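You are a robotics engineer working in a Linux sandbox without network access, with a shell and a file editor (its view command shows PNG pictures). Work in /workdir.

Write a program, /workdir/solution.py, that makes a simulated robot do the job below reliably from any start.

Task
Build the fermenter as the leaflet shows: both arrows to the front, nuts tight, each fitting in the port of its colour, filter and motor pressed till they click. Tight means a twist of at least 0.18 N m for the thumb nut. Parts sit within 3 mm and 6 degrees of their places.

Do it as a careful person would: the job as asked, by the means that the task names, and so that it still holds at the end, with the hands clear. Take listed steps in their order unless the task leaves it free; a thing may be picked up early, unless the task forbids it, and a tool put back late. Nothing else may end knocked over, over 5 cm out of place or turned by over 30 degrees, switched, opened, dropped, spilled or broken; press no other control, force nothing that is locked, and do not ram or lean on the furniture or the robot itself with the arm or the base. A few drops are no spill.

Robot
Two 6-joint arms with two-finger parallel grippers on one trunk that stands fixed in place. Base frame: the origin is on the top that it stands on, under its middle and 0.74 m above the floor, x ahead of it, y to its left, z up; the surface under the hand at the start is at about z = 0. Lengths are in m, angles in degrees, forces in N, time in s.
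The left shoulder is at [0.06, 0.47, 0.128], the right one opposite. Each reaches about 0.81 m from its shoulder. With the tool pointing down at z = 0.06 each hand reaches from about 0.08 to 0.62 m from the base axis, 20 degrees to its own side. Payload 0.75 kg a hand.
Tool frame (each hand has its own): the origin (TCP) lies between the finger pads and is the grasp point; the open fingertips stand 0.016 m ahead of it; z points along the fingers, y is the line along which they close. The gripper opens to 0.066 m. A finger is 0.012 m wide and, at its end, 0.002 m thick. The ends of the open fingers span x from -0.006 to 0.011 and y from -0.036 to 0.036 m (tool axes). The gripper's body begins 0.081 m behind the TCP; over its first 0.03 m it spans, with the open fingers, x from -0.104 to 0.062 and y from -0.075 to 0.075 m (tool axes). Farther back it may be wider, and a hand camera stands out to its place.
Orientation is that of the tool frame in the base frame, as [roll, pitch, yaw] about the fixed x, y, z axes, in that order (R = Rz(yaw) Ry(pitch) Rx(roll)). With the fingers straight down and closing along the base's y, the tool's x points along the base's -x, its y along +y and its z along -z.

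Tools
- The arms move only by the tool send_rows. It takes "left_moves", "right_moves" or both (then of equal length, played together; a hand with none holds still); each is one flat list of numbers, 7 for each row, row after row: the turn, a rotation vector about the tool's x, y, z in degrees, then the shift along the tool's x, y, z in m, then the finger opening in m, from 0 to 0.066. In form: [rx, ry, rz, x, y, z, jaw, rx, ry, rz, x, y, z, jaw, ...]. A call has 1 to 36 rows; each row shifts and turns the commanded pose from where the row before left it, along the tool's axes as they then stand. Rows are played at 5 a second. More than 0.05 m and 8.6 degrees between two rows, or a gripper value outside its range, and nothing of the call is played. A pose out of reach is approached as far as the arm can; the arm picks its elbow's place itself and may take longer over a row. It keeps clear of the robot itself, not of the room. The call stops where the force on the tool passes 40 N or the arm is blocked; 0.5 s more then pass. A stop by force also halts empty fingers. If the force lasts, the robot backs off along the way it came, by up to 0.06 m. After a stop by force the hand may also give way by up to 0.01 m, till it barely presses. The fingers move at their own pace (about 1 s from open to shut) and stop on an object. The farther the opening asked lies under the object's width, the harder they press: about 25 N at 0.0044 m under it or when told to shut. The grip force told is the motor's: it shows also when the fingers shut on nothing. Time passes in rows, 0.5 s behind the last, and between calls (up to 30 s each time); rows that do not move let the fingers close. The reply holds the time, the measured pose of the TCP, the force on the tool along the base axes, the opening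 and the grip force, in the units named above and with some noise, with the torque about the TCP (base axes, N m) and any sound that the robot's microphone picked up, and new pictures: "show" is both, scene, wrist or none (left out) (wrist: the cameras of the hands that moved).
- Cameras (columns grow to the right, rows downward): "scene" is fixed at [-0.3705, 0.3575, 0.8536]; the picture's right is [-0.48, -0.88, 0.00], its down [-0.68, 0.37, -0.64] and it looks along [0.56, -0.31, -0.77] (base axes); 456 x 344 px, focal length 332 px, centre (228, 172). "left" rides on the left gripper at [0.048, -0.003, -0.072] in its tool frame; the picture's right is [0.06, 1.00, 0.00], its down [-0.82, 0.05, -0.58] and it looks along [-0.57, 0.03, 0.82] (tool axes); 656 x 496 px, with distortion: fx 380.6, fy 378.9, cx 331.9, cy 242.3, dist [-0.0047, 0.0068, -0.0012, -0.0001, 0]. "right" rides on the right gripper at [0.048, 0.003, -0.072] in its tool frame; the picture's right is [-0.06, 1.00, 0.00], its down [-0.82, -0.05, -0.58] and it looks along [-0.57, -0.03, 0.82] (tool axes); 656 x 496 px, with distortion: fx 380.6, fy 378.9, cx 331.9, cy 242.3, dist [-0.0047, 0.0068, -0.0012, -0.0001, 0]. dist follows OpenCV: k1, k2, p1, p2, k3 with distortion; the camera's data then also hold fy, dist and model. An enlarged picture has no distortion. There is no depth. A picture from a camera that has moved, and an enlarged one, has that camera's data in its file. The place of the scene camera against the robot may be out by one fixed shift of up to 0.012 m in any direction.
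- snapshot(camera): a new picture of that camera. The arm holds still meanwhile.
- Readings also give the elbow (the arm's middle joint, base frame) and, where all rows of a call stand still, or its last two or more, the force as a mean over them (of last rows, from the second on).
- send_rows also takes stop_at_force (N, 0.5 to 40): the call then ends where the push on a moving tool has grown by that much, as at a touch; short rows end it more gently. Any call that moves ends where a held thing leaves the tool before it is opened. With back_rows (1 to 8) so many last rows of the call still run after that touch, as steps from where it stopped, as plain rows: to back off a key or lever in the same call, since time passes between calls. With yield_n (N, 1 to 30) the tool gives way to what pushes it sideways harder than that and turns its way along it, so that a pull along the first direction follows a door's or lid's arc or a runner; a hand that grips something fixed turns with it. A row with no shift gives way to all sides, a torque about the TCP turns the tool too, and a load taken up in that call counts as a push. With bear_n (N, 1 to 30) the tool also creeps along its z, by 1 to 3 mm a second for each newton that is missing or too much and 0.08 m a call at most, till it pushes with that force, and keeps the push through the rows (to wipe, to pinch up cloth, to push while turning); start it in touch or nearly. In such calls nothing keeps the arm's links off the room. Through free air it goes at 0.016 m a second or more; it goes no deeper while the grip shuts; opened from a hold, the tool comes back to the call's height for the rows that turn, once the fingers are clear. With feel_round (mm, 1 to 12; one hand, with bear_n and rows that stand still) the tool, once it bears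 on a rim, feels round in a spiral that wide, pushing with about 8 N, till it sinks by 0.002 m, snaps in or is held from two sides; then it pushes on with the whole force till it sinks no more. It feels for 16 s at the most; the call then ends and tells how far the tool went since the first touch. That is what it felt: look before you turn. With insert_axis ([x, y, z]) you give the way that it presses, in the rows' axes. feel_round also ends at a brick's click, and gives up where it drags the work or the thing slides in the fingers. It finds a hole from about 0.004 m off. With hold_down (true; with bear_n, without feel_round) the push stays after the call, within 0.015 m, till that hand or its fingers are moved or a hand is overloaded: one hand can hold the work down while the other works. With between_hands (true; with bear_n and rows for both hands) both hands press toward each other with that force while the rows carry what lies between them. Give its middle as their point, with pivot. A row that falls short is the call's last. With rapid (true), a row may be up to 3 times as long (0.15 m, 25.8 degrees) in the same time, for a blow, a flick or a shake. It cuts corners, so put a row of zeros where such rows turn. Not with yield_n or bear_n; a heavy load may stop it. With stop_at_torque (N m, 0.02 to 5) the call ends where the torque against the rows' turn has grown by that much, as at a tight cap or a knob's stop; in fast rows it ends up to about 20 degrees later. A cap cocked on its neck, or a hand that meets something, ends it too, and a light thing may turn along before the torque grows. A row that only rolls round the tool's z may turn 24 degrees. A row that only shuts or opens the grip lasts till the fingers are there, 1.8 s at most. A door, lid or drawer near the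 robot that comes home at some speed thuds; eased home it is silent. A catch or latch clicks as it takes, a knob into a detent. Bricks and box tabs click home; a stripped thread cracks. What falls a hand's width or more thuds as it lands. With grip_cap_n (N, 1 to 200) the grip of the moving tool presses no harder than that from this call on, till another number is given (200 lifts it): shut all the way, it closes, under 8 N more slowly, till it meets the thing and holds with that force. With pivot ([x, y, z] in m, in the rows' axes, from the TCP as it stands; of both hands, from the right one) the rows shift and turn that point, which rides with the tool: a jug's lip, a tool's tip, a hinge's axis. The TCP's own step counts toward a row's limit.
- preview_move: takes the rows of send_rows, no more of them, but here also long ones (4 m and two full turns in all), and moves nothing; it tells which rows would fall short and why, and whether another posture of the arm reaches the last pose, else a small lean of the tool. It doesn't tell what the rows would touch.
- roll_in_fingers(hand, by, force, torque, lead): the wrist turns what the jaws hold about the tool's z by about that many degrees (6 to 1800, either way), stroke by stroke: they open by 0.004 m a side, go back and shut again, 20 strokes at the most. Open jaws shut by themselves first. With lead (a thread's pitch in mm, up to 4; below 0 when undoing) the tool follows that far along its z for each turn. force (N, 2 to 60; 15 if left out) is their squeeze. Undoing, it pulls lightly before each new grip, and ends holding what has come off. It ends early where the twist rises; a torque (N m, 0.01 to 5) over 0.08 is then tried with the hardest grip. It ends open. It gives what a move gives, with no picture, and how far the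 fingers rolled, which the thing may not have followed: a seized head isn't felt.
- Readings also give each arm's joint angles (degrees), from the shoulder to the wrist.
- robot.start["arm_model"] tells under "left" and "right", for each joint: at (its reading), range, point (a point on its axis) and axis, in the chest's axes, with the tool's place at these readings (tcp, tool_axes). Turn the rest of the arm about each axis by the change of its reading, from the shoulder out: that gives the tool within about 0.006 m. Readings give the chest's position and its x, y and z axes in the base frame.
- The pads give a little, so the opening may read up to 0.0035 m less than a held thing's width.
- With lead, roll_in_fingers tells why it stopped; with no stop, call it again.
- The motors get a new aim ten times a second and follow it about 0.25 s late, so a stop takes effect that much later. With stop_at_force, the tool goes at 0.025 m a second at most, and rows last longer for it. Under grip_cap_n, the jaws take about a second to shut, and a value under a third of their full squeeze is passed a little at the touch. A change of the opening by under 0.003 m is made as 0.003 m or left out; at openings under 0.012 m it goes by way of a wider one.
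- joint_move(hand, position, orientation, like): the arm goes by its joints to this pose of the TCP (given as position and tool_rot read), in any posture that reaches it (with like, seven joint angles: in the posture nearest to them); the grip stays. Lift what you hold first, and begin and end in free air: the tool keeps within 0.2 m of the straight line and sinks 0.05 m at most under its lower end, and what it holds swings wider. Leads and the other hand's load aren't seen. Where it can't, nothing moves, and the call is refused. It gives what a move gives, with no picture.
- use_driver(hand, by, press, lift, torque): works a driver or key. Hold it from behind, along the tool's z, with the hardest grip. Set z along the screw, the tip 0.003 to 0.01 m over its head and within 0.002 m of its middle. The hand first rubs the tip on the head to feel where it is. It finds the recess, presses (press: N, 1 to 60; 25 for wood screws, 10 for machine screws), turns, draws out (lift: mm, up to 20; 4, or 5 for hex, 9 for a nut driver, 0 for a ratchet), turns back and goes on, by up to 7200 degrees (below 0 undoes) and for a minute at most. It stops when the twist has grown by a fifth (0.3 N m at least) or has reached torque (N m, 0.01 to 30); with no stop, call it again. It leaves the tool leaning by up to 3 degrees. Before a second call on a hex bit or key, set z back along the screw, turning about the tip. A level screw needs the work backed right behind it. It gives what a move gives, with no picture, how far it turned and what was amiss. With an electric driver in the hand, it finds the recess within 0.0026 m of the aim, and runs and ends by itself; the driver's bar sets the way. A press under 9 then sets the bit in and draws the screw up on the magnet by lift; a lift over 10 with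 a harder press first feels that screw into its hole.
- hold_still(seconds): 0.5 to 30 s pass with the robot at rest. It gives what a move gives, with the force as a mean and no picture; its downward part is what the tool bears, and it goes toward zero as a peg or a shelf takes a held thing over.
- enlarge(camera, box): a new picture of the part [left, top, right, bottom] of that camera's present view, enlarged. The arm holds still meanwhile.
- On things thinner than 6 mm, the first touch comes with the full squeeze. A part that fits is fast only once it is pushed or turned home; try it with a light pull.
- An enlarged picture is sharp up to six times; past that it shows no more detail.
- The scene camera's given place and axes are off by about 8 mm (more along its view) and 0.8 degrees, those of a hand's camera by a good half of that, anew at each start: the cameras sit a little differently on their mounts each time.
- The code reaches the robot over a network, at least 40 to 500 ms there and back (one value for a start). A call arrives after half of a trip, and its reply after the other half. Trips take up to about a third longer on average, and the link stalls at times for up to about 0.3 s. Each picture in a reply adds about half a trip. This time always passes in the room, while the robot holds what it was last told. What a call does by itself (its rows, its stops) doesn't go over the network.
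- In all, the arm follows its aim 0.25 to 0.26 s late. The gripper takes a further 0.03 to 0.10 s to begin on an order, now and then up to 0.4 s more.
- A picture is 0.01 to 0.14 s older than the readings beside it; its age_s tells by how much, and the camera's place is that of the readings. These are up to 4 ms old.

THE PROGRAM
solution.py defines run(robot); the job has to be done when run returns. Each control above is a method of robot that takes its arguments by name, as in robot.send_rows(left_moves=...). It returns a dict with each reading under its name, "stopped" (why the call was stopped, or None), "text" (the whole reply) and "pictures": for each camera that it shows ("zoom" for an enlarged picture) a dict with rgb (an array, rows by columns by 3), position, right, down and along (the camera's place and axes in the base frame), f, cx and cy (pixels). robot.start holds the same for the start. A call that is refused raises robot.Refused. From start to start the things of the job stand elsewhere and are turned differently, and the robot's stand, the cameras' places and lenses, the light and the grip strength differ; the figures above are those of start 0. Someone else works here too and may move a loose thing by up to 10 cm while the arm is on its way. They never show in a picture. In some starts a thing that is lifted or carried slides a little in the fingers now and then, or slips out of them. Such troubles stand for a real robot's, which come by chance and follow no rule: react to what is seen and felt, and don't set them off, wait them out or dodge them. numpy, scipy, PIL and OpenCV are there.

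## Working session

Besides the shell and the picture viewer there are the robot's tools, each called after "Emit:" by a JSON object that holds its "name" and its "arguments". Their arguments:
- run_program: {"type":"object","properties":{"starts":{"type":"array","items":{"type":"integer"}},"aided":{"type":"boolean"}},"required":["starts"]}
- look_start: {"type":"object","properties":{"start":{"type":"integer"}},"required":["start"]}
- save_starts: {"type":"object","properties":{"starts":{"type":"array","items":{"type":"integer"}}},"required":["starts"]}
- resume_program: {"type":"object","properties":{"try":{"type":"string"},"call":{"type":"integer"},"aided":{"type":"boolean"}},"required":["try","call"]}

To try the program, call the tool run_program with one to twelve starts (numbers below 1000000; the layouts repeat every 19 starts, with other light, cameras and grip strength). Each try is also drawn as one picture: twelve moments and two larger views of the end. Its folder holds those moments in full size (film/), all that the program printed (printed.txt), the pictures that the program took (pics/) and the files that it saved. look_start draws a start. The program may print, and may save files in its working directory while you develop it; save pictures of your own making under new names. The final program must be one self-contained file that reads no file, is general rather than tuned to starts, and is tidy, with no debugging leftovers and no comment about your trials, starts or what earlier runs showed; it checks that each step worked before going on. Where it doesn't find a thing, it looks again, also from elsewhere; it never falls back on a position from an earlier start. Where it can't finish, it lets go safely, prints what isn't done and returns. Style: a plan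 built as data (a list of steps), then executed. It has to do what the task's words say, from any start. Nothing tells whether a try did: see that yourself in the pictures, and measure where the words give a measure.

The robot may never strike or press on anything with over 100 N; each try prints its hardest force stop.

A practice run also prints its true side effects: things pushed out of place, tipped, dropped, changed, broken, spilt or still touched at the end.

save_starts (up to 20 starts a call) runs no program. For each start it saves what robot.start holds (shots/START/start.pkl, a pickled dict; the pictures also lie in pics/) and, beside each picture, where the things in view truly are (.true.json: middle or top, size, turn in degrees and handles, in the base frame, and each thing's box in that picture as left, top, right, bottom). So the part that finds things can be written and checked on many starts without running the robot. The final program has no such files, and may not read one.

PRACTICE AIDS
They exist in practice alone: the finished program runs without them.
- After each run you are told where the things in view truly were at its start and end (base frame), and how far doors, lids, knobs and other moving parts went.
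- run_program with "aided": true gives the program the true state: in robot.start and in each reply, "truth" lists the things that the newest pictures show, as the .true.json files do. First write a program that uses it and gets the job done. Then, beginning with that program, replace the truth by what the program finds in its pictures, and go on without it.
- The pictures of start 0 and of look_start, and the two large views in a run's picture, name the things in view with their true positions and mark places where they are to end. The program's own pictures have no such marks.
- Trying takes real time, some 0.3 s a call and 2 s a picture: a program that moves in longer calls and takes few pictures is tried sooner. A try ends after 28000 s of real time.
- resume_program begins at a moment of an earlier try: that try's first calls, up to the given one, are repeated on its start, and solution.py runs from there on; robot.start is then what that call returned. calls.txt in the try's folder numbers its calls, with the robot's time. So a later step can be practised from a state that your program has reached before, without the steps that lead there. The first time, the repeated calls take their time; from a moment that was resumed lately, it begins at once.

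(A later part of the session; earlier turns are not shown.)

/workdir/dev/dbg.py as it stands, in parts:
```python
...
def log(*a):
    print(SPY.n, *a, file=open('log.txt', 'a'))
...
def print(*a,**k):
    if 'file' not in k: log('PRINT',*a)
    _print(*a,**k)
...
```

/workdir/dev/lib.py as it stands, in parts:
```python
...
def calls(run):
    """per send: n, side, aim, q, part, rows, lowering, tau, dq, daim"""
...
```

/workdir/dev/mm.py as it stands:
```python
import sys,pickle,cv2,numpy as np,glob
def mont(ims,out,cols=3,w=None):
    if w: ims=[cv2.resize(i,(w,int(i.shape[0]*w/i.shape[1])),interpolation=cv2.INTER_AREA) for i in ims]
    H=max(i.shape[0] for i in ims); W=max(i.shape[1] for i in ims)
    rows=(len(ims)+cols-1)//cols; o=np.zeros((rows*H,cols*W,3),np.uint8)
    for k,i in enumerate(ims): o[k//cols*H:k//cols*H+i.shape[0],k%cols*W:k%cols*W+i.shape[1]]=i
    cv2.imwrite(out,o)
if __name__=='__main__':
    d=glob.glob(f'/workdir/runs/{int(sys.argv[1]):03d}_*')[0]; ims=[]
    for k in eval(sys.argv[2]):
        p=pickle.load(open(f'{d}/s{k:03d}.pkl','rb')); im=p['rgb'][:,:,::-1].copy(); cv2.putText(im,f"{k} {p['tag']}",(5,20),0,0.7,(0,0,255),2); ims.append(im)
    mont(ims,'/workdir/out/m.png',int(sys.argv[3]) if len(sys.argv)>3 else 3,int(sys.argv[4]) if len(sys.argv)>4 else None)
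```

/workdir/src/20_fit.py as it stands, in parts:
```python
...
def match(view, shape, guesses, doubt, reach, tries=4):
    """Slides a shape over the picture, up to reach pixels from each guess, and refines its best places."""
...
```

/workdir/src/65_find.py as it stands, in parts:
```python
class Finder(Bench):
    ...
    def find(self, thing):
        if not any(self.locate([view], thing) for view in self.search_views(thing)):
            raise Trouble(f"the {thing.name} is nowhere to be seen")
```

Emit:
{"name": "run_program", "arguments": {"starts": [87,74,58,61,62,72], "aided": true}}

```text
start 87: the program ran to its end; ended at 168 s after 62 calls; force stops 0; side effects: none; picture: runs/036_start87/film.png
truly, at the start (base frame, m): stirrer shaft middle [0.285, 0.144, 0.073], turned -175.0 degrees; head plate middle [0.039, 0.256, 0.017], turned -74.0 degrees; acidity probe middle [0.29, -0.334, 0.082], turned -119.0 degrees; oxygen probe middle [0.317, -0.286, 0.082], turned -119.0 degrees; temperature probe middle [0.268, -0.259, 0.084], turned -119.0 degrees; air pipe middle [0.295, -0.211, 0.079], turned -119.0 degrees; condenser middle [0.344, -0.238, 0.131], turned -119.0 degrees; thumb nut middle [0.162, 0.218, 0.009], turned 85.0 degrees; thumb nut middle [0.332, 0.275, 0.009], turned 95.0 degrees; air filter middle [0.241, -0.307, 0.122], turned 61.0 degrees; stirrer motor middle [0.05, -0.288, 0.018], turned -84.0 degrees; probe holder middle [0.293, -0.272, 0.057], turned -119.0 degrees; reagent jar cap middle [0.548, 0.56, 0.098], turned -75.0 degrees; reagent jar middle [0.548, 0.56, 0.052], turned -75.0 degrees; leaflet middle [0.504, 0.219, 0.133], turned -85.0 degrees; fermenter stand middle [0.168, -0.05, 0.079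], turned -90.0 degrees
truly, at the end (base frame, m): stirrer shaft middle [0.168, -0.051, 0.109], turned 156.0 degrees; head plate middle [0.039, 0.256, 0.017], turned -74.0 degrees; acidity probe middle [0.29, -0.334, 0.082], turned -119.0 degrees; oxygen probe middle [0.317, -0.286, 0.082], turned -119.0 degrees; temperature probe middle [0.268, -0.259, 0.084], turned -119.0 degrees; air pipe middle [0.295, -0.211, 0.079], turned -119.0 degrees; condenser middle [0.344, -0.238, 0.131], turned -119.0 degrees; thumb nut middle [0.162, 0.218, 0.009], turned 85.0 degrees; thumb nut middle [0.332, 0.275, 0.009], turned 95.0 degrees; air filter middle [0.241, -0.307, 0.122], turned 61.0 degrees; stirrer motor middle [0.05, -0.288, 0.018], turned -84.0 degrees; fermenter stand middle [0.168, -0.05, 0.079], turned -90.0 degrees; probe holder middle [0.293, -0.272, 0.057], turned -119.0 degrees; leaflet middle [0.504, 0.219, 0.133], turned -85.0 degrees

start 74: the program ran to its end; ended at 290 s after 105 calls; force stops 0; side effects: none; picture: runs/036_start74/film.png
truly, at the start (base frame, m): stirrer shaft middle [0.229, 0.133, 0.073], turned -84.0 degrees; head plate middle [0.025, 0.225, 0.017], turned -136.0 degrees; acidity probe middle [0.372, -0.279, 0.082], turned -81.0 degrees; oxygen probe middle [0.363, -0.224, 0.082], turned -81.0 degrees; temperature probe middle [0.308, -0.233, 0.084], turned -81.0 degrees; air pipe middle [0.299, -0.179, 0.079], turned -81.0 degrees; condenser middle [0.354, -0.17, 0.131], turned -81.0 degrees; thumb nut middle [0.18, 0.275, 0.009], turned 91.0 degrees; thumb nut middle [0.261, 0.239, 0.009], turned 140.0 degrees; air filter middle [0.316, -0.288, 0.122], turned 99.0 degrees; stirrer motor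 middle [0.033, -0.251, 0.018], turned 29.0 degrees; probe holder middle [0.335, -0.229, 0.057], turned -81.0 degrees; fermenter stand middle [0.168, -0.05, 0.079], turned -90.0 degrees; leaflet middle [0.473, 0.201, 0.133], turned -85.0 degrees
truly, at the end (base frame, m): stirrer shaft middle [0.167, -0.05, 0.109], turned -88.0 degrees; head plate middle [0.025, 0.225, 0.017], turned -136.0 degrees; acidity probe middle [0.372, -0.279, 0.082], turned -81.0 degrees; oxygen probe middle [0.363, -0.224, 0.082], turned -81.0 degrees; temperature probe middle [0.308, -0.233, 0.084], turned -81.0 degrees; air pipe middle [0.299, -0.179, 0.079], turned -81.0 degrees; condenser middle [0.354, -0.17, 0.131], turned -81.0 degrees; thumb nut middle [0.18, 0.275, 0.009], turned 91.0 degrees; thumb nut middle [0.261, 0.239, 0.009], turned 140.0 degrees; stirrer motor middle [0.033, -0.251, 0.018], turned 29.0 degrees; fermenter stand middle [0.168, -0.05, 0.079], turned -90.0 degrees; probe holder middle [0.335, -0.229, 0.057], turned -81.0 degrees; leaflet middle [0.473, 0.201, 0.133], turned -85.0 degrees
place shaft: the left arm does not get where it should
place shaft: the shaft is not where it was

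start 58: the program ran to its end; ended at 183 s after 64 calls; force stops 0; side effects: none; picture: runs/036_start58/film.png
truly, at the start (base frame, m): stirrer shaft middle [0.278, 0.176, 0.073], turned -12.0 degrees; head plate middle [0.06, 0.198, 0.017], turned 100.0 degrees; acidity probe middle [0.247, -0.389, 0.082], turned -84.0 degrees; oxygen probe middle [0.241, -0.335, 0.082], turned -84.0 degrees; temperature probe middle [0.186, -0.341, 0.084], turned -84.0 degrees; air pipe middle [0.18, -0.286, 0.079], turned -84.0 degrees; condenser middle [0.235, -0.28, 0.131], turned -84.0 degrees; thumb nut middle [0.15, 0.347, 0.009], turned -88.0 degrees; thumb nut middle [0.18, 0.295, 0.009], turned 129.0 degrees; air filter middle [0.192, -0.395, 0.122], turned 96.0 degrees; stirrer motor middle [0.035, -0.254, 0.018], turned 71.0 degrees; probe holder middle [0.213, -0.338, 0.057], turned -84.0 degrees; reagent jar cap middle [0.548, 0.56, 0.098], turned -75.0 degrees; reagent jar middle [0.548, 0.56, 0.052], turned -75.0 degrees; leaflet middle [0.491, 0.164, 0.133], turned -85.0 degrees
truly, at the end (base frame, m): stirrer shaft middle [0.169, -0.05, 0.109], turned -42.0 degrees; head plate middle [0.06, 0.198, 0.017], turned 100.0 degrees; acidity probe middle [0.247, -0.389, 0.082], turned -84.0 degrees; oxygen probe middle [0.241, -0.335, 0.082], turned -84.0 degrees; temperature probe middle [0.186, -0.341, 0.084], turned -84.0 degrees; air pipe middle [0.18, -0.286, 0.079], turned -84.0 degrees; condenser middle [0.235, -0.28, 0.131], turned -84.0 degrees; thumb nut middle [0.15, 0.347, 0.009], turned -88.0 degrees; air filter middle [0.192, -0.395, 0.122], turned 96.0 degrees; stirrer motor middle [0.035, -0.254, 0.018], turned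 71.0 degrees; fermenter stand middle [0.168, -0.05, 0.079], turned -90.0 degrees; probe holder middle [0.213, -0.338, 0.057], turned -84.0 degrees; leaflet middle [0.491, 0.164, 0.133], turned -85.0 degrees

start 61: the program ran to its end; ended at 176 s after 67 calls; force stops 0; side effects: none; picture: runs/036_start61/film.png
truly, at the start (base frame, m): stirrer shaft middle [0.235, 0.379, 0.073], turned -152.0 degrees; head plate middle [0.075, 0.161, 0.017], turned 173.0 degrees; acidity probe middle [0.21, -0.364, 0.082], turned -126.0 degrees; oxygen probe middle [0.243, -0.32, 0.082], turned -126.0 degrees; temperature probe middle [0.197, -0.287, 0.084], turned -126.0 degrees; air pipe middle [0.23, -0.243, 0.079], turned -126.0 degrees; condenser middle [0.275, -0.275, 0.131], turned -126.0 degrees; thumb nut middle [0.091, 0.279, 0.009], turned 98.0 degrees; thumb nut middle [0.218, 0.209, 0.009], turned 161.0 degrees; air filter middle [0.165, -0.332, 0.122], turned 54.0 degrees; stirrer motor middle [0.009, -0.178, 0.018], turned 41.0 degrees; probe holder middle [0.22, -0.304, 0.057], turned -126.0 degrees; reagent jar cap middle [0.548, 0.56, 0.098], turned -75.0 degrees; reagent jar middle [0.548, 0.56, 0.052], turned -75.0 degrees; leaflet middle [0.458, 0.154, 0.133], turned -104.0 degrees; fermenter stand middle [0.168, -0.05, 0.079], turned -90.0 degrees
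truly, at the end (base frame, m): stirrer shaft middle [0.167, -0.049, 0.109], turned 159.0 degrees; head plate middle [0.075, 0.161, 0.017], turned 173.0 degrees; acidity probe middle [0.21, -0.364, 0.082], turned -126.0 degrees; oxygen probe middle [0.243, -0.32, 0.082], turned -126.0 degrees; temperature probe middle [0.197, -0.287, 0.084], turned -126.0 degrees; air pipe middle [0.23, -0.243, 0.079], turned -126.0 degrees; condenser middle [0.275, -0.275, 0.131], turned -126.0 degrees; thumb nut middle [0.091, 0.279, 0.009], turned 98.0 degrees; air filter middle [0.165, -0.332, 0.122], turned 54.0 degrees; stirrer motor middle [0.009, -0.178, 0.018], turned 41.0 degrees; fermenter stand middle [0.168, -0.05, 0.079], turned -90.0 degrees; probe holder middle [0.22, -0.304, 0.057], turned -126.0 degrees; leaflet middle [0.458, 0.154, 0.133], turned -104.0 degrees

start 62: the program ran to its end; ended at 172 s after 65 calls; force stops 0; side effects: none; picture: runs/036_start62/film.png
truly, at the start (base frame, m): stirrer shaft middle [0.19, 0.284, 0.073], turned -65.0 degrees; head plate middle [0.018, 0.277, 0.017], turned -114.0 degrees; acidity probe middle [0.332, -0.281, 0.082], turned -72.0 degrees; oxygen probe middle [0.314, -0.229, 0.082], turned -72.0 degrees; temperature probe middle [0.261, -0.247, 0.084], turned -72.0 degrees; air pipe middle [0.244, -0.195, 0.079], turned -72.0 degrees; condenser middle [0.297, -0.177, 0.131], turned -72.0 degrees; thumb nut middle [0.24, 0.378, 0.009], turned 77.0 degrees; air filter middle [0.279, -0.299, 0.122], turned 108.0 degrees; stirrer motor middle [0.096, -0.184, 0.018], turned 106.0 degrees; probe holder middle [0.288, -0.238, 0.057], turned -72.0 degrees; fermenter stand middle [0.168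, 0.05, 0.079], turned -90.0 degrees; leaflet middle [0.452, 0.331, 0.133], turned -76.0 degrees
truly, at the end (base frame, m): stirrer shaft middle [0.168, 0.05, 0.109], turned -95.0 degrees; head plate middle [0.018, 0.277, 0.017], turned -114.0 degrees; oxygen probe middle [0.314, -0.229, 0.082], turned -72.0 degrees; temperature probe middle [0.261, -0.247, 0.084], turned -72.0 degrees; air pipe middle [0.244, -0.195, 0.079], turned -72.0 degrees; thumb nut middle [0.24, 0.378, 0.009], turned 77.0 degrees; air filter middle [0.279, -0.299, 0.122], turned 108.0 degrees; stirrer motor middle [0.096, -0.184, 0.018], turned 106.0 degrees; fermenter stand middle [0.168, 0.05, 0.079], turned -90.0 degrees; probe holder middle [0.288, -0.238, 0.057], turned -72.0 degrees; leaflet middle [0.452, 0.331, 0.133], turned -76.0 degrees

start 72: the program ran to its end; ended at 202 s after 67 calls; force stops 0; side effects: none; picture: runs/036_start72/film.png
truly, at the start (base frame, m): stirrer shaft middle [0.283, 0.203, 0.073], turned -88.0 degrees; head plate middle [0.111, 0.234, 0.017], turned 1.0 degrees; acidity probe middle [0.262, -0.325, 0.082], turned -74.0 degrees; oxygen probe middle [0.246, -0.272, 0.082], turned -74.0 degrees; temperature probe middle [0.192, -0.287, 0.084], turned -74.0 degrees; air pipe middle [0.177, -0.235, 0.079], turned -74.0 degrees; condenser middle [0.231, -0.219, 0.131], turned -74.0 degrees; thumb nut middle [0.186, 0.358, 0.009], turned 72.0 degrees; thumb nut middle [0.326, 0.373, 0.009], turned 102.0 degrees; air filter middle [0.208, -0.34, 0.122], turned 106.0 degrees; stirrer motor middle [0.018, -0.292, 0.018], turned 89.0 degrees; probe holder middle [0.219, -0.28, 0.057], turned -74.0 degrees; reagent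 jar cap middle [0.548, 0.61, 0.098], turned -75.0 degrees; leaflet middle [0.487, 0.298, 0.133], turned -85.0 degrees; reagent jar middle [0.548, 0.61, 0.052], turned -75.0 degrees; fermenter stand middle [0.168, 0.0, 0.079], turned -90.0 degrees
truly, at the end (base frame, m): stirrer shaft middle [0.168, 0.002, 0.109], turned -117.0 degrees; head plate middle [0.111, 0.234, 0.017], turned 1.0 degrees; acidity probe middle [0.262, -0.325, 0.082], turned -74.0 degrees; oxygen probe middle [0.246, -0.272, 0.082], turned -74.0 degrees; temperature probe middle [0.192, -0.287, 0.084], turned -74.0 degrees; air pipe middle [0.177, -0.235, 0.079], turned -74.0 degrees; condenser middle [0.231, -0.219, 0.131], turned -74.0 degrees; thumb nut middle [0.186, 0.358, 0.009], turned 72.0 degrees; thumb nut middle [0.326, 0.373, 0.009], turned 102.0 degrees; air filter middle [0.208, -0.34, 0.122], turned 106.0 degrees; stirrer motor middle [0.018, -0.292, 0.018], turned 89.0 degrees; fermenter stand middle [0.168, 0.0, 0.079], turned -90.0 degrees; probe holder middle [0.219, -0.28, 0.057], turned -74.0 degrees
```

```bash
cd /workdir; for d in runs/036_*; do echo == $d; awk '/STEP place shaft/,0' $d/log.txt | grep -v "fol tip\|pre tip" | cut -c1-190; done
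```

```text
== runs/036_start58
37 STEP place shaft t=127 real=410
37  way shaft p[173.  -49.5  36.4] ax[-0. -0.] yaw-90.0 14s left tilt -20 2.1s
39   fit l shaft 72/83 p[283.1 176.4  -0.8] ax[ 0.  -0.2] yaw-0.3 d [-0.   0.2  0.2] ERR[ 5.1  0.2 -0.8] true[0.278, 0.176, 0.073] y-12 t0
41   fit l shaft 63/72 p[282.7 176.7  -0.5] ax[ 0.1 -0.3] yaw-0.3 d [-0.4  0.4  0.3] ERR[ 4.8  0.4 -0.5] true[0.278, 0.176, 0.073] y-12 t0
46   closed 0.0092 24.7
50   fit l stand 0/0 p[173.  -49.5   0.4] ax[ 0. -0.] yaw-90.0 d [ 0.  0. -0.] ERR[5.  0.5 0.4] true[0.168, -0.05, 0.079] y-90 t0
50   fit l stand 0/0 p[173.  -49.5   0.4] ax[ 0. -0.] yaw-99.0 d [ 0.  0. -0.] ERR[5.  0.5 0.4] true[0.168, -0.05, 0.079] y-90 t0
51   fit r stand 165/221 p[173.2 -49.9   0.6] ax[-0.3  0. ] yaw-89.9 d [ 0.2 -0.4  0.1] ERR[5.2 0.1 0.6] true[0.168, -0.05, 0.079] y-90 t0
51   hand r shaft 101/114 [ 0.  -0.1  0.   0.   0.9 -1. ] ax [-0.2  0.3] ERR[4.9 0.2 0.3] true[0.169, -0.05, 0.234] y-42 t0 before ERR[ 4.1 -0.3 -0.7] tr
59  lowered True
64   fit r stand 225/304 p[173.5 -49.9   0.6] ax[-0.4  0.1] yaw-89.8 d [ 0.5 -0.4  0.2] ERR[5.5 0.1 0.6] true[0.168, -0.05, 0.079] y-90 t0
64   fit r shaft 16/20 p[172.8 -49.7  36.4] ax[ 0.  -0.1] yaw-90.0 d [-0.2 -0.1 -0. ] ERR[3.8 0.2 0.4] true[0.169, -0.05, 0.109] y-42 t0
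64 END t=182 real=506
== runs/036_start61
35 STEP place shaft t=115 real=378
35  way shaft p[170.3 -49.2  36.2] ax[-0. -0.] yaw-89.9 14s left tilt -20 1.9s
37   fit l shaft 54/63 p[236.4 379.2  -1. ] ax[0. 0.] yaw-0.3 d [-0.  -1.1  0.3] ERR[ 1.5  0.2 -1. ] true[0.235, 0.379, 0.073] y-152 t0
39   fit l shaft 67/74 p[235.9 379.2  -0.7] ax[-0.   0.1] yaw-0.3 d [-0.5  0.1  0.3] ERR[ 0.9  0.3 -0.7] true[0.235, 0.379, 0.073] y-152 t0
42   closed 0.0095 32.9
46   fit l stand 2/10 p[165.8 -48.8   0.2] ax[-0. -0.] yaw-90.0 d [-4.4  0.4 -0. ] ERR[-2.2  1.2  0.2] true[0.168, -0.05, 0.079] y-90 t0
46   fit l stand 4/29 p[191.8 -52.8   0.2] ax[ 0. -0.] yaw-98.9 d [21.5 -3.6  0.1] ERR[23.8 -2.8  0.2] true[0.168, -0.05, 0.079] y-90 t0
47   fit r stand 177/227 p[170.2 -49.4   0.4] ax[ 0. -0.] yaw-89.9 d [-0.1 -0.2  0.2] ERR[2.2 0.6 0.4] true[0.168, -0.05, 0.079] y-90 t0
47   hand r shaft 106/116 [ 0.1  0.5 -0.   0.9  0.8  1.4] ax [ 0.2 -0.1] ERR[ 3.   1.4 -0.2] true[0.171, -0.05, 0.233] y158 t0 before ERR[2.5 0.5 1.4] true[
62  lowered True
67   fit r stand 227/307 p[170.5 -49.4   0.3] ax[-0. -0.] yaw-89.7 d [ 0.3 -0.2  0.1] ERR[2.5 0.6 0.3] true[0.168, -0.05, 0.079] y-90 t0
67   fit r shaft 18/20 p[170.  -48.6  36.2] ax[ 0. -0.] yaw-89.9 d [-0.3  0.6  0. ] ERR[3.  0.4 0.2] true[0.167, -0.049, 0.109] y159 t0
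67 END t=176 real=489
== runs/036_start62
35 STEP place shaft t=119 real=398
35  way shaft p[180.5  50.1  36.2] ax[-0. -0.] yaw-89.8 12s left tilt 0 1.9s
37   fit l shaft 113/162 p[202.5 284.1  -1.4] ax[-0.  -0.1] yaw0.3 d [0.3 0.8 0.3] ERR[12.5 -0.  -1.4] true[0.19, 0.284, 0.073] y-65 t0
37   fit l shaft 118/162 p[202.5 284.1  -1.4] ax[-0.  -0.1] yaw6.3 d [0.3 0.8 0.3] ERR[12.5  0.  -1.4] true[0.19, 0.284, 0.073] y-65 t0
39   fit l shaft 111/137 p[202.5 284.1  -0.9] ax[ 0.1 -0.2] yaw0.3 d [0.  0.1 0.5] ERR[12.6 -0.1 -0.9] true[0.19, 0.284, 0.073] y-65 t0
41   closed 0.0092 27.1
45   fit l stand 56/66 p[180.7  50.1  -0. ] ax[0. 0.] yaw-89.9 d [ 0.2  0.  -0.2] ERR[12.7  0.1 -0. ] true[0.168, 0.05, 0.079] y-90 t0
46   fit r stand 157/200 p[179.9  50.1   0.1] ax[0.1 0.1] yaw-89.8 d [-0.5 -0.  -0.1] ERR[11.9  0.1  0.1] true[0.168, 0.05, 0.079] y-90 t0
46   hand r shaft 102/116 [-0.  -0.1 -0.   1.   0.8 -1.4] ax [-0.1  0. ] ERR[12.9  0.1 -0.4] true[0.169, 0.049, 0.233] y-95 t0 before ERR[12.2 -1.  -1.7] tr
60  lowered True
65   fit r stand 225/294 p[180.1  50.3   0.2] ax[0.1 0. ] yaw-89.8 d [-0.4  0.2  0. ] ERR[12.1  0.3  0.2] true[0.168, 0.05, 0.079] y-90 t0
65   fit r shaft 16/20 p[179.9  50.2  36.2] ax[ 0. -0.] yaw-89.8 d [-0.6  0.1 -0. ] ERR[11.9  0.2  0.2] true[0.168, 0.05, 0.109] y-95 t0
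65 END t=172 real=498
== runs/036_start72
37 STEP place shaft t=135 real=405
37  way shaft p[170.9   1.   36.3] ax[-0.  0.] yaw-90.1 12s left tilt -10 2.1s
39   fit l shaft 96/116 p[285.9 203.6  -1.8] ax[-0.2 -0.1] yaw-0.3 d [-0.6  0.6  1.1] ERR[ 2.7  0.5 -1.8] true[0.283, 0.203, 0.073] y-88 t0
41   fit l shaft 88/101 p[285.8 204.   -1.2] ax[-0.1 -0.1] yaw-0.3 d [-0.1  0.4  0.6] ERR[ 2.6  0.9 -1.2] true[0.283, 0.203, 0.073] y-88 t0
45   closed 0.0091 33.1
49   fit l stand 17/21 p[170.4   0.7   0.2] ax[ 0. -0.] yaw-90.1 d [-0.5 -0.3 -0.1] ERR[2.4 0.7 0.2] true[0.168, 0.0, 0.079] y-90 t0
49   fit l stand 17/21 p[170.4   0.6   0.2] ax[ 0. -0.] yaw-90.1 d [-0.4 -0.4 -0.1] ERR[2.4 0.6 0.2] true[0.168, 0.0, 0.079] y-90 t0
50   fit r stand 165/223 p[170.2   0.8   0. ] ax[ 0.1 -0.1] yaw-89.7 d [-0.6 -0.2 -0.3] ERR[2.2 0.8 0. ] true[0.168, 0.0, 0.079] y-90 t0
50   hand r shaft 99/117 [ 0.1 -0.1 -0.   0.7  0.9 -1.6] ax [-0.2  0.4] ERR[2.7 1.4 0.3] true[0.168, -0.001, 0.238] y-117 t0 before ERR[ 2.   0.4 -1.1] tr
62  lowered True
67   fit r stand 207/300 p[170.5   1.    0. ] ax[ 0.1 -0.1] yaw-89.7 d [-0.4 -0.1 -0.3] ERR[2.5 1.  0. ] true[0.168, 0.0, 0.079] y-90 t0
67   fit r shaft 19/20 p[169.8   1.7  36.3] ax[-0.1  0.1] yaw-90.0 d [-1.   0.7  0. ] ERR[ 1.8 -0.2  0.3] true[0.168, 0.002, 0.109] y-117 t0
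67 END t=201 real=526
== runs/036_start74
37 STEP place shaft t=137 real=399
37  way shaft p[166.1 -54.6  36.2] ax[-0.  0.] yaw-90.8 14s left tilt -20 2.2s
39   fit l shaft 68/83 p[230.  127.   -0.8] ax[-0.2 -0.1] yaw-1.1 d [0.1 0.3 0.3] ERR[ 0.8 -6.1 -0.8] true[0.229, 0.133, 0.073] y-84 t0
41   fit l shaft 58/74 p[229.8 127.3  -0.5] ax[-0.2 -0. ] yaw-1.1 d [-0.1  0.3  0.3] ERR[ 0.6 -5.7 -0.5] true[0.229, 0.133, 0.073] y-84 t0
52   closed 0.0092 33.4
56   fit l stand 0/0 p[166.1 -54.6   0.2] ax[-0. -0.] yaw-90.8 d [ 0. -0.  0.] ERR[-1.9 -4.6  0.2] true[0.168, -0.05, 0.079] y-90 t0
56   fit l stand 9/27 p[185.1 -59.    0.3] ax[ 0. -0.] yaw-96.8 d [19.  -4.4  0.1] ERR[17.1 -9.   0.3] true[0.168, -0.05, 0.079] y-90 t0
57   fit r stand 163/225 p[165.6 -54.6   0.2] ax[-0.1 -0. ] yaw-90.7 d [-0.5 -0.1 -0. ] ERR[-2.4 -4.6  0.2] true[0.168, -0.05, 0.079] y-90 t0
57   hand r shaft 102/115 [-0.  -0.1  0.   0.   0.8 -1. ] ax [-0.2  0.1] ERR[-1.5 -4.   0.3] true[0.17, -0.05, 0.235] y-94 t0 before ERR[-2.3 -4.4 -0.6] tr
62   !! blocked [ 0.8  0.4 -0.7]
63     rel tip[ -0.7  -1.3 102.2] ax[0.6 0.3] yaw0.2 F[4.1, -20.8, 7.0] w0.0092
63 PRINT place shaft: the left arm does not get where it should
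66   hand l shaft 40/56 [ 0.1  0.8 -0.7 -2.2 -1.2  1.6] ax [0.8 0.6] ERR[ 1.8 -7.3 -0.5] true[0.255, 0.165, 0.107] y-73 t1 before ERR[ 2.1 -4.8  0.1] tr
69  lowered True
73  way shaft p[166.1 -54.6  36.2] ax[-0.  0.] yaw-90.8 14s left tilt -20 2.1s
75   fit l shaft 13/89 p[279.7 164.    0.2] ax[-0.  -0.1] yaw-0.4 d [17.3  8.2  0.1] ERR[108.7 -39.1   0.2] true[0.171, 0.203, 0.073] y-77 t0
75   fit l shaft 16/114 p[302.  152.4   0.3] ax[-0. -0.] yaw2.4 d [39.5 -3.3  0.2] ERR[130.9 -50.6   0.3] true[0.171, 0.203, 0.073] y-77 t0
75 PRINT place shaft: the shaft is not where it was
79   locate shaft  79:173/173 p[172.1 198.5  -0.6] ax[ 0. -0.] yaw0.0 mark None ERR[ 1.1 -4.5 -0.6] true[0.171, 0.203, 0.073] y-77 t0
79  way shaft p[166.1 -54.6  36.2] ax[-0.  0.] yaw-90.8 14s left tilt -20 2.2s
81   fit l shaft 77/89 p[172.3 198.7  -0.4] ax[-0.  -0.2] yaw0.0 d [0.2 0.3 0.1] ERR[ 1.3 -4.6 -0.4] true[0.171, 0.203, 0.073] y-77 t0
83   fit l shaft 61/71 p[172.5 198.8  -0.4] ax[-0.1 -0.1] yaw0.0 d [0.2 0.  0. ] ERR[ 1.4 -4.3 -0.4] true[0.171, 0.203, 0.073] y-77 t0
88   closed 0.0092 32.6
92   fit l stand 7/9 p[165.3 -54.2   0.2] ax[-0. -0.] yaw-90.8 d [-0.8  0.3  0. ] ERR[-2.7 -4.2  0.2] true[0.168, -0.05, 0.079] y-90 t0
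92   fit l stand 6/14 p[158.1 -57.3   0.2] ax[0. 0.] yaw-85.2 d [-8.  -2.8  0. ] ERR[-9.9 -7.3  0.2] true[0.168, -0.05, 0.079] y-90 t0
93   fit r stand 160/218 p[165.6 -54.8   0.1] ax[-0.1 -0.1] yaw-90.7 d [-0.5 -0.2 -0.1] ERR[-2.4 -4.8  0.1] true[0.168, -0.05, 0.079] y-90 t0
93   hand r shaft 97/117 [ 0.4 -0.1 -0.2 -0.2  0.8 -1.4] ax [ 0.5 -0.1] ERR[-1.9 -5.3  0.7] true[0.167, -0.049, 0.233] y-87 t1 before ERR[-2.4 -5.6 -0.6] tr
100  lowered True
105   fit r stand 228/303 p[165.8 -54.9   0.1] ax[-0.2 -0. ] yaw-90.6 d [-0.3 -0.3 -0.1] ERR[-2.2 -4.9  0.1] true[0.168, -0.05, 0.079] y-90 t0
105   fit r shaft 18/20 p[165.9 -53.7  36.2] ax[ 0. -0.] yaw-90.8 d [-0.2  0.8  0. ] ERR[-1.1 -3.8  0.2] true[0.167, -0.05, 0.109] y-88 t0
105 END t=289 real=663
== runs/036_start87
35 STEP place shaft t=114 real=394
35  way shaft p[170.2 -48.2  36.2] ax[-0.  0.] yaw-89.9 14s left tilt -20 2.1s
37   fit l shaft 76/88 p[285.9 145.6  -1.1] ax[ 0.  -0.1] yaw-0.2 d [-0.8 -0.   0.1] ERR[ 0.9  1.6 -1.1] true[0.285, 0.144, 0.073] y-175 t0
39   fit l shaft 66/79 p[285.9 146.1  -1. ] ax[ 0. -0.] yaw-0.2 d [0.  0.5 0.1] ERR[ 0.9  2.  -1. ] true[0.285, 0.144, 0.073] y-175 t0
46   closed 0.0092 30.1
50   fit l stand 0/0 p[170.2 -48.2   0.2] ax[ 0. -0.] yaw-89.9 d [-0. -0. -0.] ERR[2.2 1.8 0.2] true[0.168, -0.05, 0.079] y-90 t0
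50   fit l stand 0/0 p[170.2 -48.2   0.2] ax[ 0. -0.] yaw-98.9 d [-0. -0. -0.] ERR[2.2 1.8 0.2] true[0.168, -0.05, 0.079] y-90 t0
51   fit r stand 156/220 p[169.1 -48.1   0.2] ax[0.3 0. ] yaw-89.8 d [-1.1  0.1  0. ] ERR[1.1 1.9 0.2] true[0.168, -0.05, 0.079] y-90 t0
51   hand r shaft 94/117 [ 0.1 -0.  -0.   0.2  0.8 -1.4] ax [-0.2  0.2] ERR[ 2.3  2.1 -0.1] true[0.165, -0.049, 0.235] y154 t0 before ERR[ 1.7  1.4 -1.4] tr
57  lowered True
62   fit r stand 224/302 p[169.2 -48.1   0.3] ax[0.3 0. ] yaw-89.6 d [-1.   0.1  0.1] ERR[1.2 1.9 0.3] true[0.168, -0.05, 0.079] y-90 t0
62   fit r shaft 20/20 p[171.4 -48.1  36.2] ax[ 0.1 -0.1] yaw-89.9 d [1.2 0.  0. ] ERR[3.5 2.8 0.2] true[0.168, -0.051, 0.109] y156 t0
62 END t=167 real=489
```

```bash
cd /workdir && awk '/STEP place shaft/,0' runs/036_start74/log.txt | sed -n 1,22p | cut -c1-190; sed -n '42,64p' runs/036_start74/calls.log | cut -c1-260; python - <<'EOF'
import glob,re
rows=[]
for f in glob.glob('/workdir/runs/03[3-6]*/log.txt'):
    last=None
    for l in open(f):
        m=re.match(r'(\d+)\s+fit (.) (stand|plate|holder) (\d+)/(\d+)',l)
        if m:
            if (m[1],m[3])!=last and int(m[5])>=12 and (int(m[5])<70 and int(m[4])/int(m[5])<0.6 or int(m[4])/int(m[5])<0.6): print(f.split('/')[-2],l[:60].rstrip(),l[l.find(' d ['):][:30])
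            last=(m[1],m[3])
EOF
```

```text
37 STEP place shaft t=137 real=399
37  way shaft p[166.1 -54.6  36.2] ax[-0.  0.] yaw-90.8 14s left tilt -20 2.2s
39   fit l shaft 68/83 p[230.  127.   -0.8] ax[-0.2 -0.1] yaw-1.1 d [0.1 0.3 0.3] ERR[ 0.8 -6.1 -0.8] true[0.229, 0.133, 0.073] y-84 t0
41   fit l shaft 58/74 p[229.8 127.3  -0.5] ax[-0.2 -0. ] yaw-1.1 d [-0.1  0.3  0.3] ERR[ 0.6 -5.7 -0.5] true[0.229, 0.133, 0.073] y-84 t0
52   closed 0.0092 33.4
56   fit l stand 0/0 p[166.1 -54.6   0.2] ax[-0. -0.] yaw-90.8 d [ 0. -0.  0.] ERR[-1.9 -4.6  0.2] true[0.168, -0.05, 0.079] y-90 t0
56   fit l stand 9/27 p[185.1 -59.    0.3] ax[ 0. -0.] yaw-96.8 d [19.  -4.4  0.1] ERR[17.1 -9.   0.3] true[0.168, -0.05, 0.079] y-90 t0
57   fit r stand 163/225 p[165.6 -54.6   0.2] ax[-0.1 -0. ] yaw-90.7 d [-0.5 -0.1 -0. ] ERR[-2.4 -4.6  0.2] true[0.168, -0.05, 0.079] y-90 t0
57   hand r shaft 102/115 [-0.  -0.1  0.   0.   0.8 -1. ] ax [-0.2  0.1] ERR[-1.5 -4.   0.3] true[0.17, -0.05, 0.235] y-94 t0 before ERR[-2.3 -4.4 -0.6] tr
58     fol tip[  0.9   1.  111. ] ax[ 0.5 -0.1] yaw0.1 F[3.7, -18.1, 5.5] w0.0092
59     fol tip[ -0.1  -0.1 104.4] ax[ 0.8 -0. ] yaw0.0 F[4.1, -22.0, 7.3] w0.0092
60     fol tip[  0.7  -0.8 108.5] ax[0.5 0. ] yaw0.0 F[-1.5, 14.3, -9.2] w0.0092
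61     fol tip[ -0.8  -1.5 106.6] ax[0.5 0.3] yaw0.1 F[3.5, -20.6, 6.8] w0.0092
62     fol tip[  0.4  -0.8 107.7] ax[0.2 0.1] yaw0.0 F[-2.2, 14.0, -10.3] w0.0092
62   !! blocked [ 0.8  0.4 -0.7]
63     rel tip[ -0.7  -1.3 102.2] ax[0.6 0.3] yaw0.2 F[4.1, -20.8, 7.0] w0.0092
63 PRINT place shaft: the left arm does not get where it should
66   hand l shaft 40/56 [ 0.1  0.8 -0.7 -2.2 -1.2  1.6] ax [0.8 0.6] ERR[ 1.8 -7.3 -0.5] true[0.255, 0.165, 0.107] y-73 t1 before ERR[ 2.1 -4.8  0.1] tr
67     fol tip[-0.3 -1.4  4.4] ax[-0.3  0.6] yaw-0.1 F[-1.0, -0.6, 3.3] w0.0092
68     fol tip[ 2.7 -3.7 -0. ] ax[-1.   1.6] yaw-0.2 F[4.6, -7.2, 5.1] w0.0092
69     pre tip[ 2.4 -3.7  0. ] ax[-0.9  1.6] yaw-0.3 F[3.5, -7.0, 6.1] w0.0092
69  lowered True
42 send_rows {'left_moves': 2} {'position': [0.2283, 0.149, 0.162], 'tool_rot': [176.7, 18.2, 106.6], 'contact_force': [-3.5, 6.9, -1.5], 'torque': [0.09, 0.01, -0.03], 'width': 0.026, 'grasp_force': 0.1} None []
43 send_rows {'left_moves': 9} {'position': [0.2307, 0.1348, 0.1211], 'tool_rot': [176.6, 18.7, 106.7], 'contact_force': [0.9, -0.6, 4.4], 'torque': [0.27, 0.1, -0.02], 'width': 0.026, 'grasp_force': 0.0} None []
44 send_rows {'left_moves': 2} {'position': [0.2308, 0.1345, 0.1201], 'tool_rot': [176.7, 18.5, 106.6], 'contact_force': [-2.4, 3.8, 0.0], 'torque': [0.03, -0.09, -0.05], 'width': 0.026, 'grasp_force': 0.1} None []
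45 send_rows {'left_moves': 2} {'position': [0.2321, 0.133, 0.1235], 'tool_rot': [176.7, 18.8, 106.6], 'contact_force': [0.3, -0.5, -5.8], 'torque': [-0.29, -0.14, 0.02], 'width': 0.026, 'grasp_force': 0.0} None []
46 send_rows {'left_moves': 2} {'position': [0.2327, 0.1344, 0.1237], 'tool_rot': [176.9, 18.7, 106.5], 'contact_force': [3.5, -8.2, -1.5], 'torque': [-0.22, -0.19, 0.0], 'width': 0.026, 'grasp_force': 0.1} None []
47 send_rows {'left_moves': 2} {'position': [0.2319, 0.1361, 0.1232], 'tool_rot': [176.9, 18.6, 106.6], 'contact_force': [4.0, -8.4, -2.3], 'torque': [-0.13, -0.06, 0.0], 'width': 0.026, 'grasp_force': 0.1} None []
48 send_rows {'left_moves': 2} {'position': [0.2314, 0.1361, 0.1231], 'tool_rot': [176.7, 18.5, 106.6], 'contact_force': [-0.5, 2.8, -2.4], 'torque': [-0.31, -0.05, 0.0], 'width': 0.026, 'grasp_force': 0.1} None []
49 send_rows {'left_moves': 2} {'position': [0.231, 0.136, 0.1232], 'tool_rot': [176.7, 18.5, 106.6], 'contact_force': [-2.1, 5.6, -2.1], 'torque': [-0.31, -0.07, 0.0], 'width': 0.026, 'grasp_force': 0.1} None []
50 send_rows {'left_moves': 2} {'position': [0.2304, 0.1352, 0.1229], 'tool_rot': [176.7, 18.4, 106.6], 'contact_force': [-3.5, 6.7, -2.1], 'torque': [-0.06, 0.07, 0.02], 'width': 0.026, 'grasp_force': 0.1} None []
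51 send_rows {'left_moves': 2} {'position': [0.231, 0.1338, 0.1241], 'tool_rot': [176.7, 18.6, 106.6], 'contact_force': [-3.7, 7.4, -1.4], 'torque': [-0.28, -0.13, 0.02], 'width': 0.026, 'grasp_force': 0.1} None []
52 send_rows {'left_moves': 1, 'grip_cap_n': 200} {'position': [0.231, 0.1338, 0.1242], 'tool_rot': [176.8, 18.6, 106.6], 'contact_force': [-2.5, 2.6, 0.9], 'mean force': [-2.49, 3.82, -0.66], 'torque': [0.06, -0.07, -0.02], 'width': 0.0092, 'grasp_force': 33.
53 send_rows {'left_moves': 6} {'position': [0.2324, 0.1357, 0.1597], 'tool_rot': [176.8, 18.0, 106.8], 'contact_force': [0.5, -1.3, -7.8], 'torque': [-0.3, -0.06, 0.01], 'width': 0.0092, 'grasp_force': 33.5} None []
54 send_rows {'left_moves': 17} {'position': [0.1727, -0.0503, 0.2853], 'tool_rot': [176.4, 19.0, 99.3], 'contact_force': [-0.8, 8.9, -5.7], 'torque': [0.18, 0.06, -0.01], 'width': 0.0092, 'grasp_force': 33.0} None []
55 send_rows {'right_moves': 30} {'position': [-0.1261, -0.1475, 0.2461], 'tool_rot': [-178.9, 21.2, -154.6], 'contact_force': [-0.2, -0.3, 2.7], 'torque': [-0.14, -0.28, -0.09], 'width': 0.066, 'grasp_force': 0.0} None []
56 snapshot {'camera': 'left'} {} None []
57 enlarge {'camera': 'right', 'box': [219, 208, 441, 376]} {} None ['2.95 times; it has an f, cx and cy of its own']
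58 send_rows {'left_moves': 4} {'position': [0.1714, -0.0529, 0.2702], 'tool_rot': [176.4, 18.4, 99.2], 'contact_force': [3.7, -18.1, 5.5], 'torque': [0.32, -0.06, 0.04], 'width': 0.0092, 'grasp_force': 33.1} None []
59 send_rows {'left_moves': 3} {'position': [0.1705, -0.0525, 0.2636], 'tool_rot': [176.4, 18.1, 99.0], 'contact_force': [4.1, -22.0, 7.3], 'torque': [0.31, -0.01, 0.03], 'width': 0.0092, 'grasp_force': 33.0} None []
60 send_rows {'left_moves': 2} {'position': [0.1698, -0.0526, 0.2677], 'tool_rot': [176.5, 18.4, 99.1], 'contact_force': [-1.5, 14.3, -9.2], 'torque': [-0.26, -0.07, 0.01], 'width': 0.0092, 'grasp_force': 33.2} None []
61 send_rows {'left_moves': 2} {'position': [0.1696, -0.0512, 0.2658], 'tool_rot': [176.7, 18.3, 99.2], 'contact_force': [3.5, -20.6, 6.8], 'torque': [0.3, -0.04, 0.04], 'width': 0.0092, 'grasp_force': 33.0} None []
62 send_rows {'left_moves': 2} {'position': [0.17, -0.0518, 0.2669], 'tool_rot': [176.6, 18.6, 99.1], 'contact_force': [-2.2, 14.0, -10.3], 'torque': [-0.29, 0.0, 0.0], 'width': 0.0092, 'grasp_force': 33.4} None []
63 send_rows {'left_moves': 2} {'position': [0.1699, -0.0515, 0.2614], 'tool_rot': [176.7, 18.2, 99.2], 'contact_force': [4.1, -20.8, 7.0], 'torque': [0.35, -0.07, 0.02], 'width': 0.0092, 'grasp_force': 32.8} None []
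64 send_rows {'right_moves': 30} {'position': [0.2555, -0.4607, 0.3193], 'tool_rot': [177.2, 2.2, -174.8], 'contact_force': [5.7, 0.5, 6.8], 'torque': [-0.12, 0.33, -0.06], 'width': 0.066, 'grasp_force': 0.0} None []
034_start45 95   fit r stand 60/119 p[172.8 -48.1   0.5] ax[-0.1  0.1] y  d [0.6 0.1 0.3] ERR[4.8 1.9 0
034_start45 518   fit r holder 87/164 p[ 266.7 -305.9   -0.1] ax[-0. -0.  d [-0.5 -0.2  0.5] ERR[ 5.7  
034_start68 565   fit r holder 89/171 p[ 295.  -270.7    0.3] ax[0.  0.1  d [-0.3  0.3  0.1] ERR[2.  1.
034_start37 106   fit r stand 61/113 p[168.4 -49.4   0.5] ax[0.1 0. ] ya  d [-0.   0.1  0.4] ERR[0.4 0.
035_start87 518   fit r holder 87/172 p[ 295.2 -270.3   -0. ] ax[-0.  0.  d [-0.   0.3  0.1] ERR[ 2.2  
035_start69 514   fit r holder 79/155 p[ 311.9 -337.4    0.3] ax[0.1 0.  d [-1.3 -0.   0.5] ERR[-6.1 -
```

```bash
cd /workdir/dev && cat t6.py && python - <<'EOF'
from lib import *
for c in calls('036_start74'):
    if c.side=='left' and 41<c.n<64: print(c.n,c.rows,'dq',c.dq.round(2),'daim',c.daim.round(2),'lag',c.lag.round(2),'tau',c.tau.round(1))
print(c.q)
EOF
```

```text
exec(open('/workdir/dev/lib.py').read())
lo,hi=map(int,sys.argv[2].split('-')); f=lambda v:' '.join(f'{x:5.2f}' for x in np.clip(v,-99,99))
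for x in calls(sys.argv[1]):
    if lo<=x.n<=hi: print(x.n,x.side[0],f'{x.rows:2d}','daim',f(x.daim[[0,1,2,4]]),'| dq',f(x.dq[[0,1,2,4]]),'| lag',f(x.lag[[0,1,2,4]]),'| F',np.round(rz(-x.q[0])@x.F).astype(int))
42 2 dq [-0.16  0.2  -0.17 -0.18  0.01 -0.05] daim [-0.38  0.12 -0.12  0.15  0.   -0.44] lag [-0.72 -0.37 -0.38  0.71 -0.58 -1.59] tau [-0.  -0.4 -2.7 -0.1 -1.6 -0. ]
43 9 dq [-0.85  4.95  3.06  0.4  -8.53 -1.17] daim [-0.49  5.01  3.28 -0.16 -7.89 -0.06] lag [-0.36 -0.32 -0.17  0.15  0.05 -0.48] tau [-0.2  1.4  1.5 -0.1  0.2 -0. ]
44 2 dq [ 0.05  0.24 -0.12 -0.16  0.09  0.26] daim [ 0.33  0.    0.   -0.07  0.    0.2 ] lag [-0.09 -0.56 -0.05  0.23 -0.04 -0.55] tau [ 0.2 -0.  -1.4 -0.  -0.8 -0.1]
45 2 dq [ 0.12 -0.07 -0.56 -0.12  0.34  0.18] daim [ 0.17 -1.1  -0.8  -0.05  0.44  0.18] lag [-0.04 -1.59 -0.29  0.3   0.07 -0.55] tau [-0.  -1.9 -1.5  0.   0.1  0. ]
46 2 dq [ 0.35 -0.12  0.07 -0.44  0.19  0.73] daim [ 0.09 -0.41  1.06  0.    0.    0.12] lag [-0.3  -1.87  0.7   0.74 -0.13 -1.17] tau [ 0.2 -0.2  2.5  0.   1.9 -0. ]
47 2 dq [-0.02 -0.25  0.36  0.08 -0.02 -0.16] daim [-0.29 -0.25  0.28  0.15  0.   -0.15] lag [-0.58 -1.87  0.62  0.82 -0.11 -1.16] tau [ 0.1 -0.7  2.2  0.1  1.8  0. ]
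48 2 dq [-0.22 -0.    0.01  0.39  0.06 -0.46] daim [-0.14  0.96 -0.71  0.06  0.   -0.17] lag [-0.49 -0.91 -0.1   0.5  -0.16 -0.87] tau [-0.3 -0.6 -1.4 -0.  -0.4  0. ]
49 2 dq [-0.07 -0.02  0.01  0.03  0.02 -0.09] daim [-0.05  0.15 -0.17  0.    0.   -0.07] lag [-0.47 -0.73 -0.27  0.47 -0.18 -0.84] tau [-0.3 -0.5 -2.2 -0.  -1.   0. ]
50 2 dq [-0.18  0.15 -0.13  0.1   0.08 -0.23] daim [ 0.    0.17 -0.19  0.    0.    0.  ] lag [-0.3  -0.72 -0.32  0.37 -0.26 -0.61] tau [ 0.  -0.8 -3.   0.1 -1.5  0. ]
51 2 dq [ 0.    0.08 -0.29 -0.05  0.02  0.02] daim [ 0.36  0.1  -0.11 -0.19  0.    0.24] lag [ 0.06 -0.7  -0.14  0.23 -0.28 -0.4 ] tau [-0.  -0.3 -2.7  0.  -1.3  0. ]
52 1 dq [ 0.06  0.   -0.03 -0.16  0.04  0.17] daim [0. 0. 0. 0. 0. 0.] lag [-0.   -0.71 -0.11  0.39 -0.32 -0.57] tau [ 0.4  0.3 -0.8  0.1 -0.6 -0. ]
53 6 dq [ 0.28 -2.19 -4.91  0.12  7.69  0.02] daim [ 0.   -3.38 -5.35  0.29  7.98 -0.45] lag [-0.28 -1.89 -0.56  0.56 -0.03 -1.04] tau [ 0.  -2.7 -2.1  0.1  0.1  0. ]
54 17 dq [-16.24  32.39 -68.4    3.12  35.19  -8.34] daim [-16.13  33.67 -67.45   2.42  34.48  -7.32] lag [-0.17 -0.61  0.4  -0.14 -0.75 -0.03] tau [-0.6 -1.8 -2.9 -0.1 -2.2 -0. ]
58 4 dq [-0.21 -0.16  3.17  0.05 -2.4  -0.23] daim [-0.13 -1.81  4.06 -0.22 -2.88 -0.08] lag [-0.09 -2.25  1.28 -0.41 -1.23  0.11] tau [ 0.   0.   3.5 -0.2  3.5 -0. ]
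59 3 dq [-0.08 -0.42  1.94 -0.03 -1.22  0.06] daim [-0.1  -0.69  1.92  0.   -1.23 -0.09] lag [-0.11 -2.52  1.27 -0.38 -1.24 -0.03] tau [ 0.3  0.6  4.7 -0.1  4.4 -0. ]
60 2 dq [-0.05  0.02 -0.78 -0.06  0.47 -0.12] daim [ 0.    1.66 -1.51  0.    0.79  0.  ] lag [-0.06 -0.87  0.54 -0.32 -0.93  0.09] tau [-0.8 -2.6 -4.5 -0.2 -3.   0. ]
61 2 dq [ 0.08 -0.46  1.09 -0.19 -0.53 -0.04] daim [ 0.31 -1.57  0.84  0.   -0.21  0.11] lag [ 0.18 -1.98  0.29 -0.13 -0.61  0.24] tau [ 0.4  0.5  4.4 -0.   4.1 -0. ]
62 2 dq [ 0.01 -0.04 -0.08  0.06 -0.18  0.09] daim [ 0.16  1.75 -1.14 -0.05  0.33  0.16] lag [ 0.33 -0.2  -0.77 -0.24 -0.1   0.31] tau [-0.4 -3.2 -4.9  0.  -3.1  0. ]
63 2 dq [ 0.02 -0.09  1.15 -0.06 -0.65 -0.1 ] daim [-0.32 -1.61  1.73 -0.12 -1.08 -0.34] lag [-0.   -1.71 -0.18 -0.3  -0.54  0.07] tau [ 0.1  0.6  4.6 -0.2  4.1 -0. ]
[-79.05964684  19.78112859  66.9075388    2.92698307  72.74116083   2.35909693]
```

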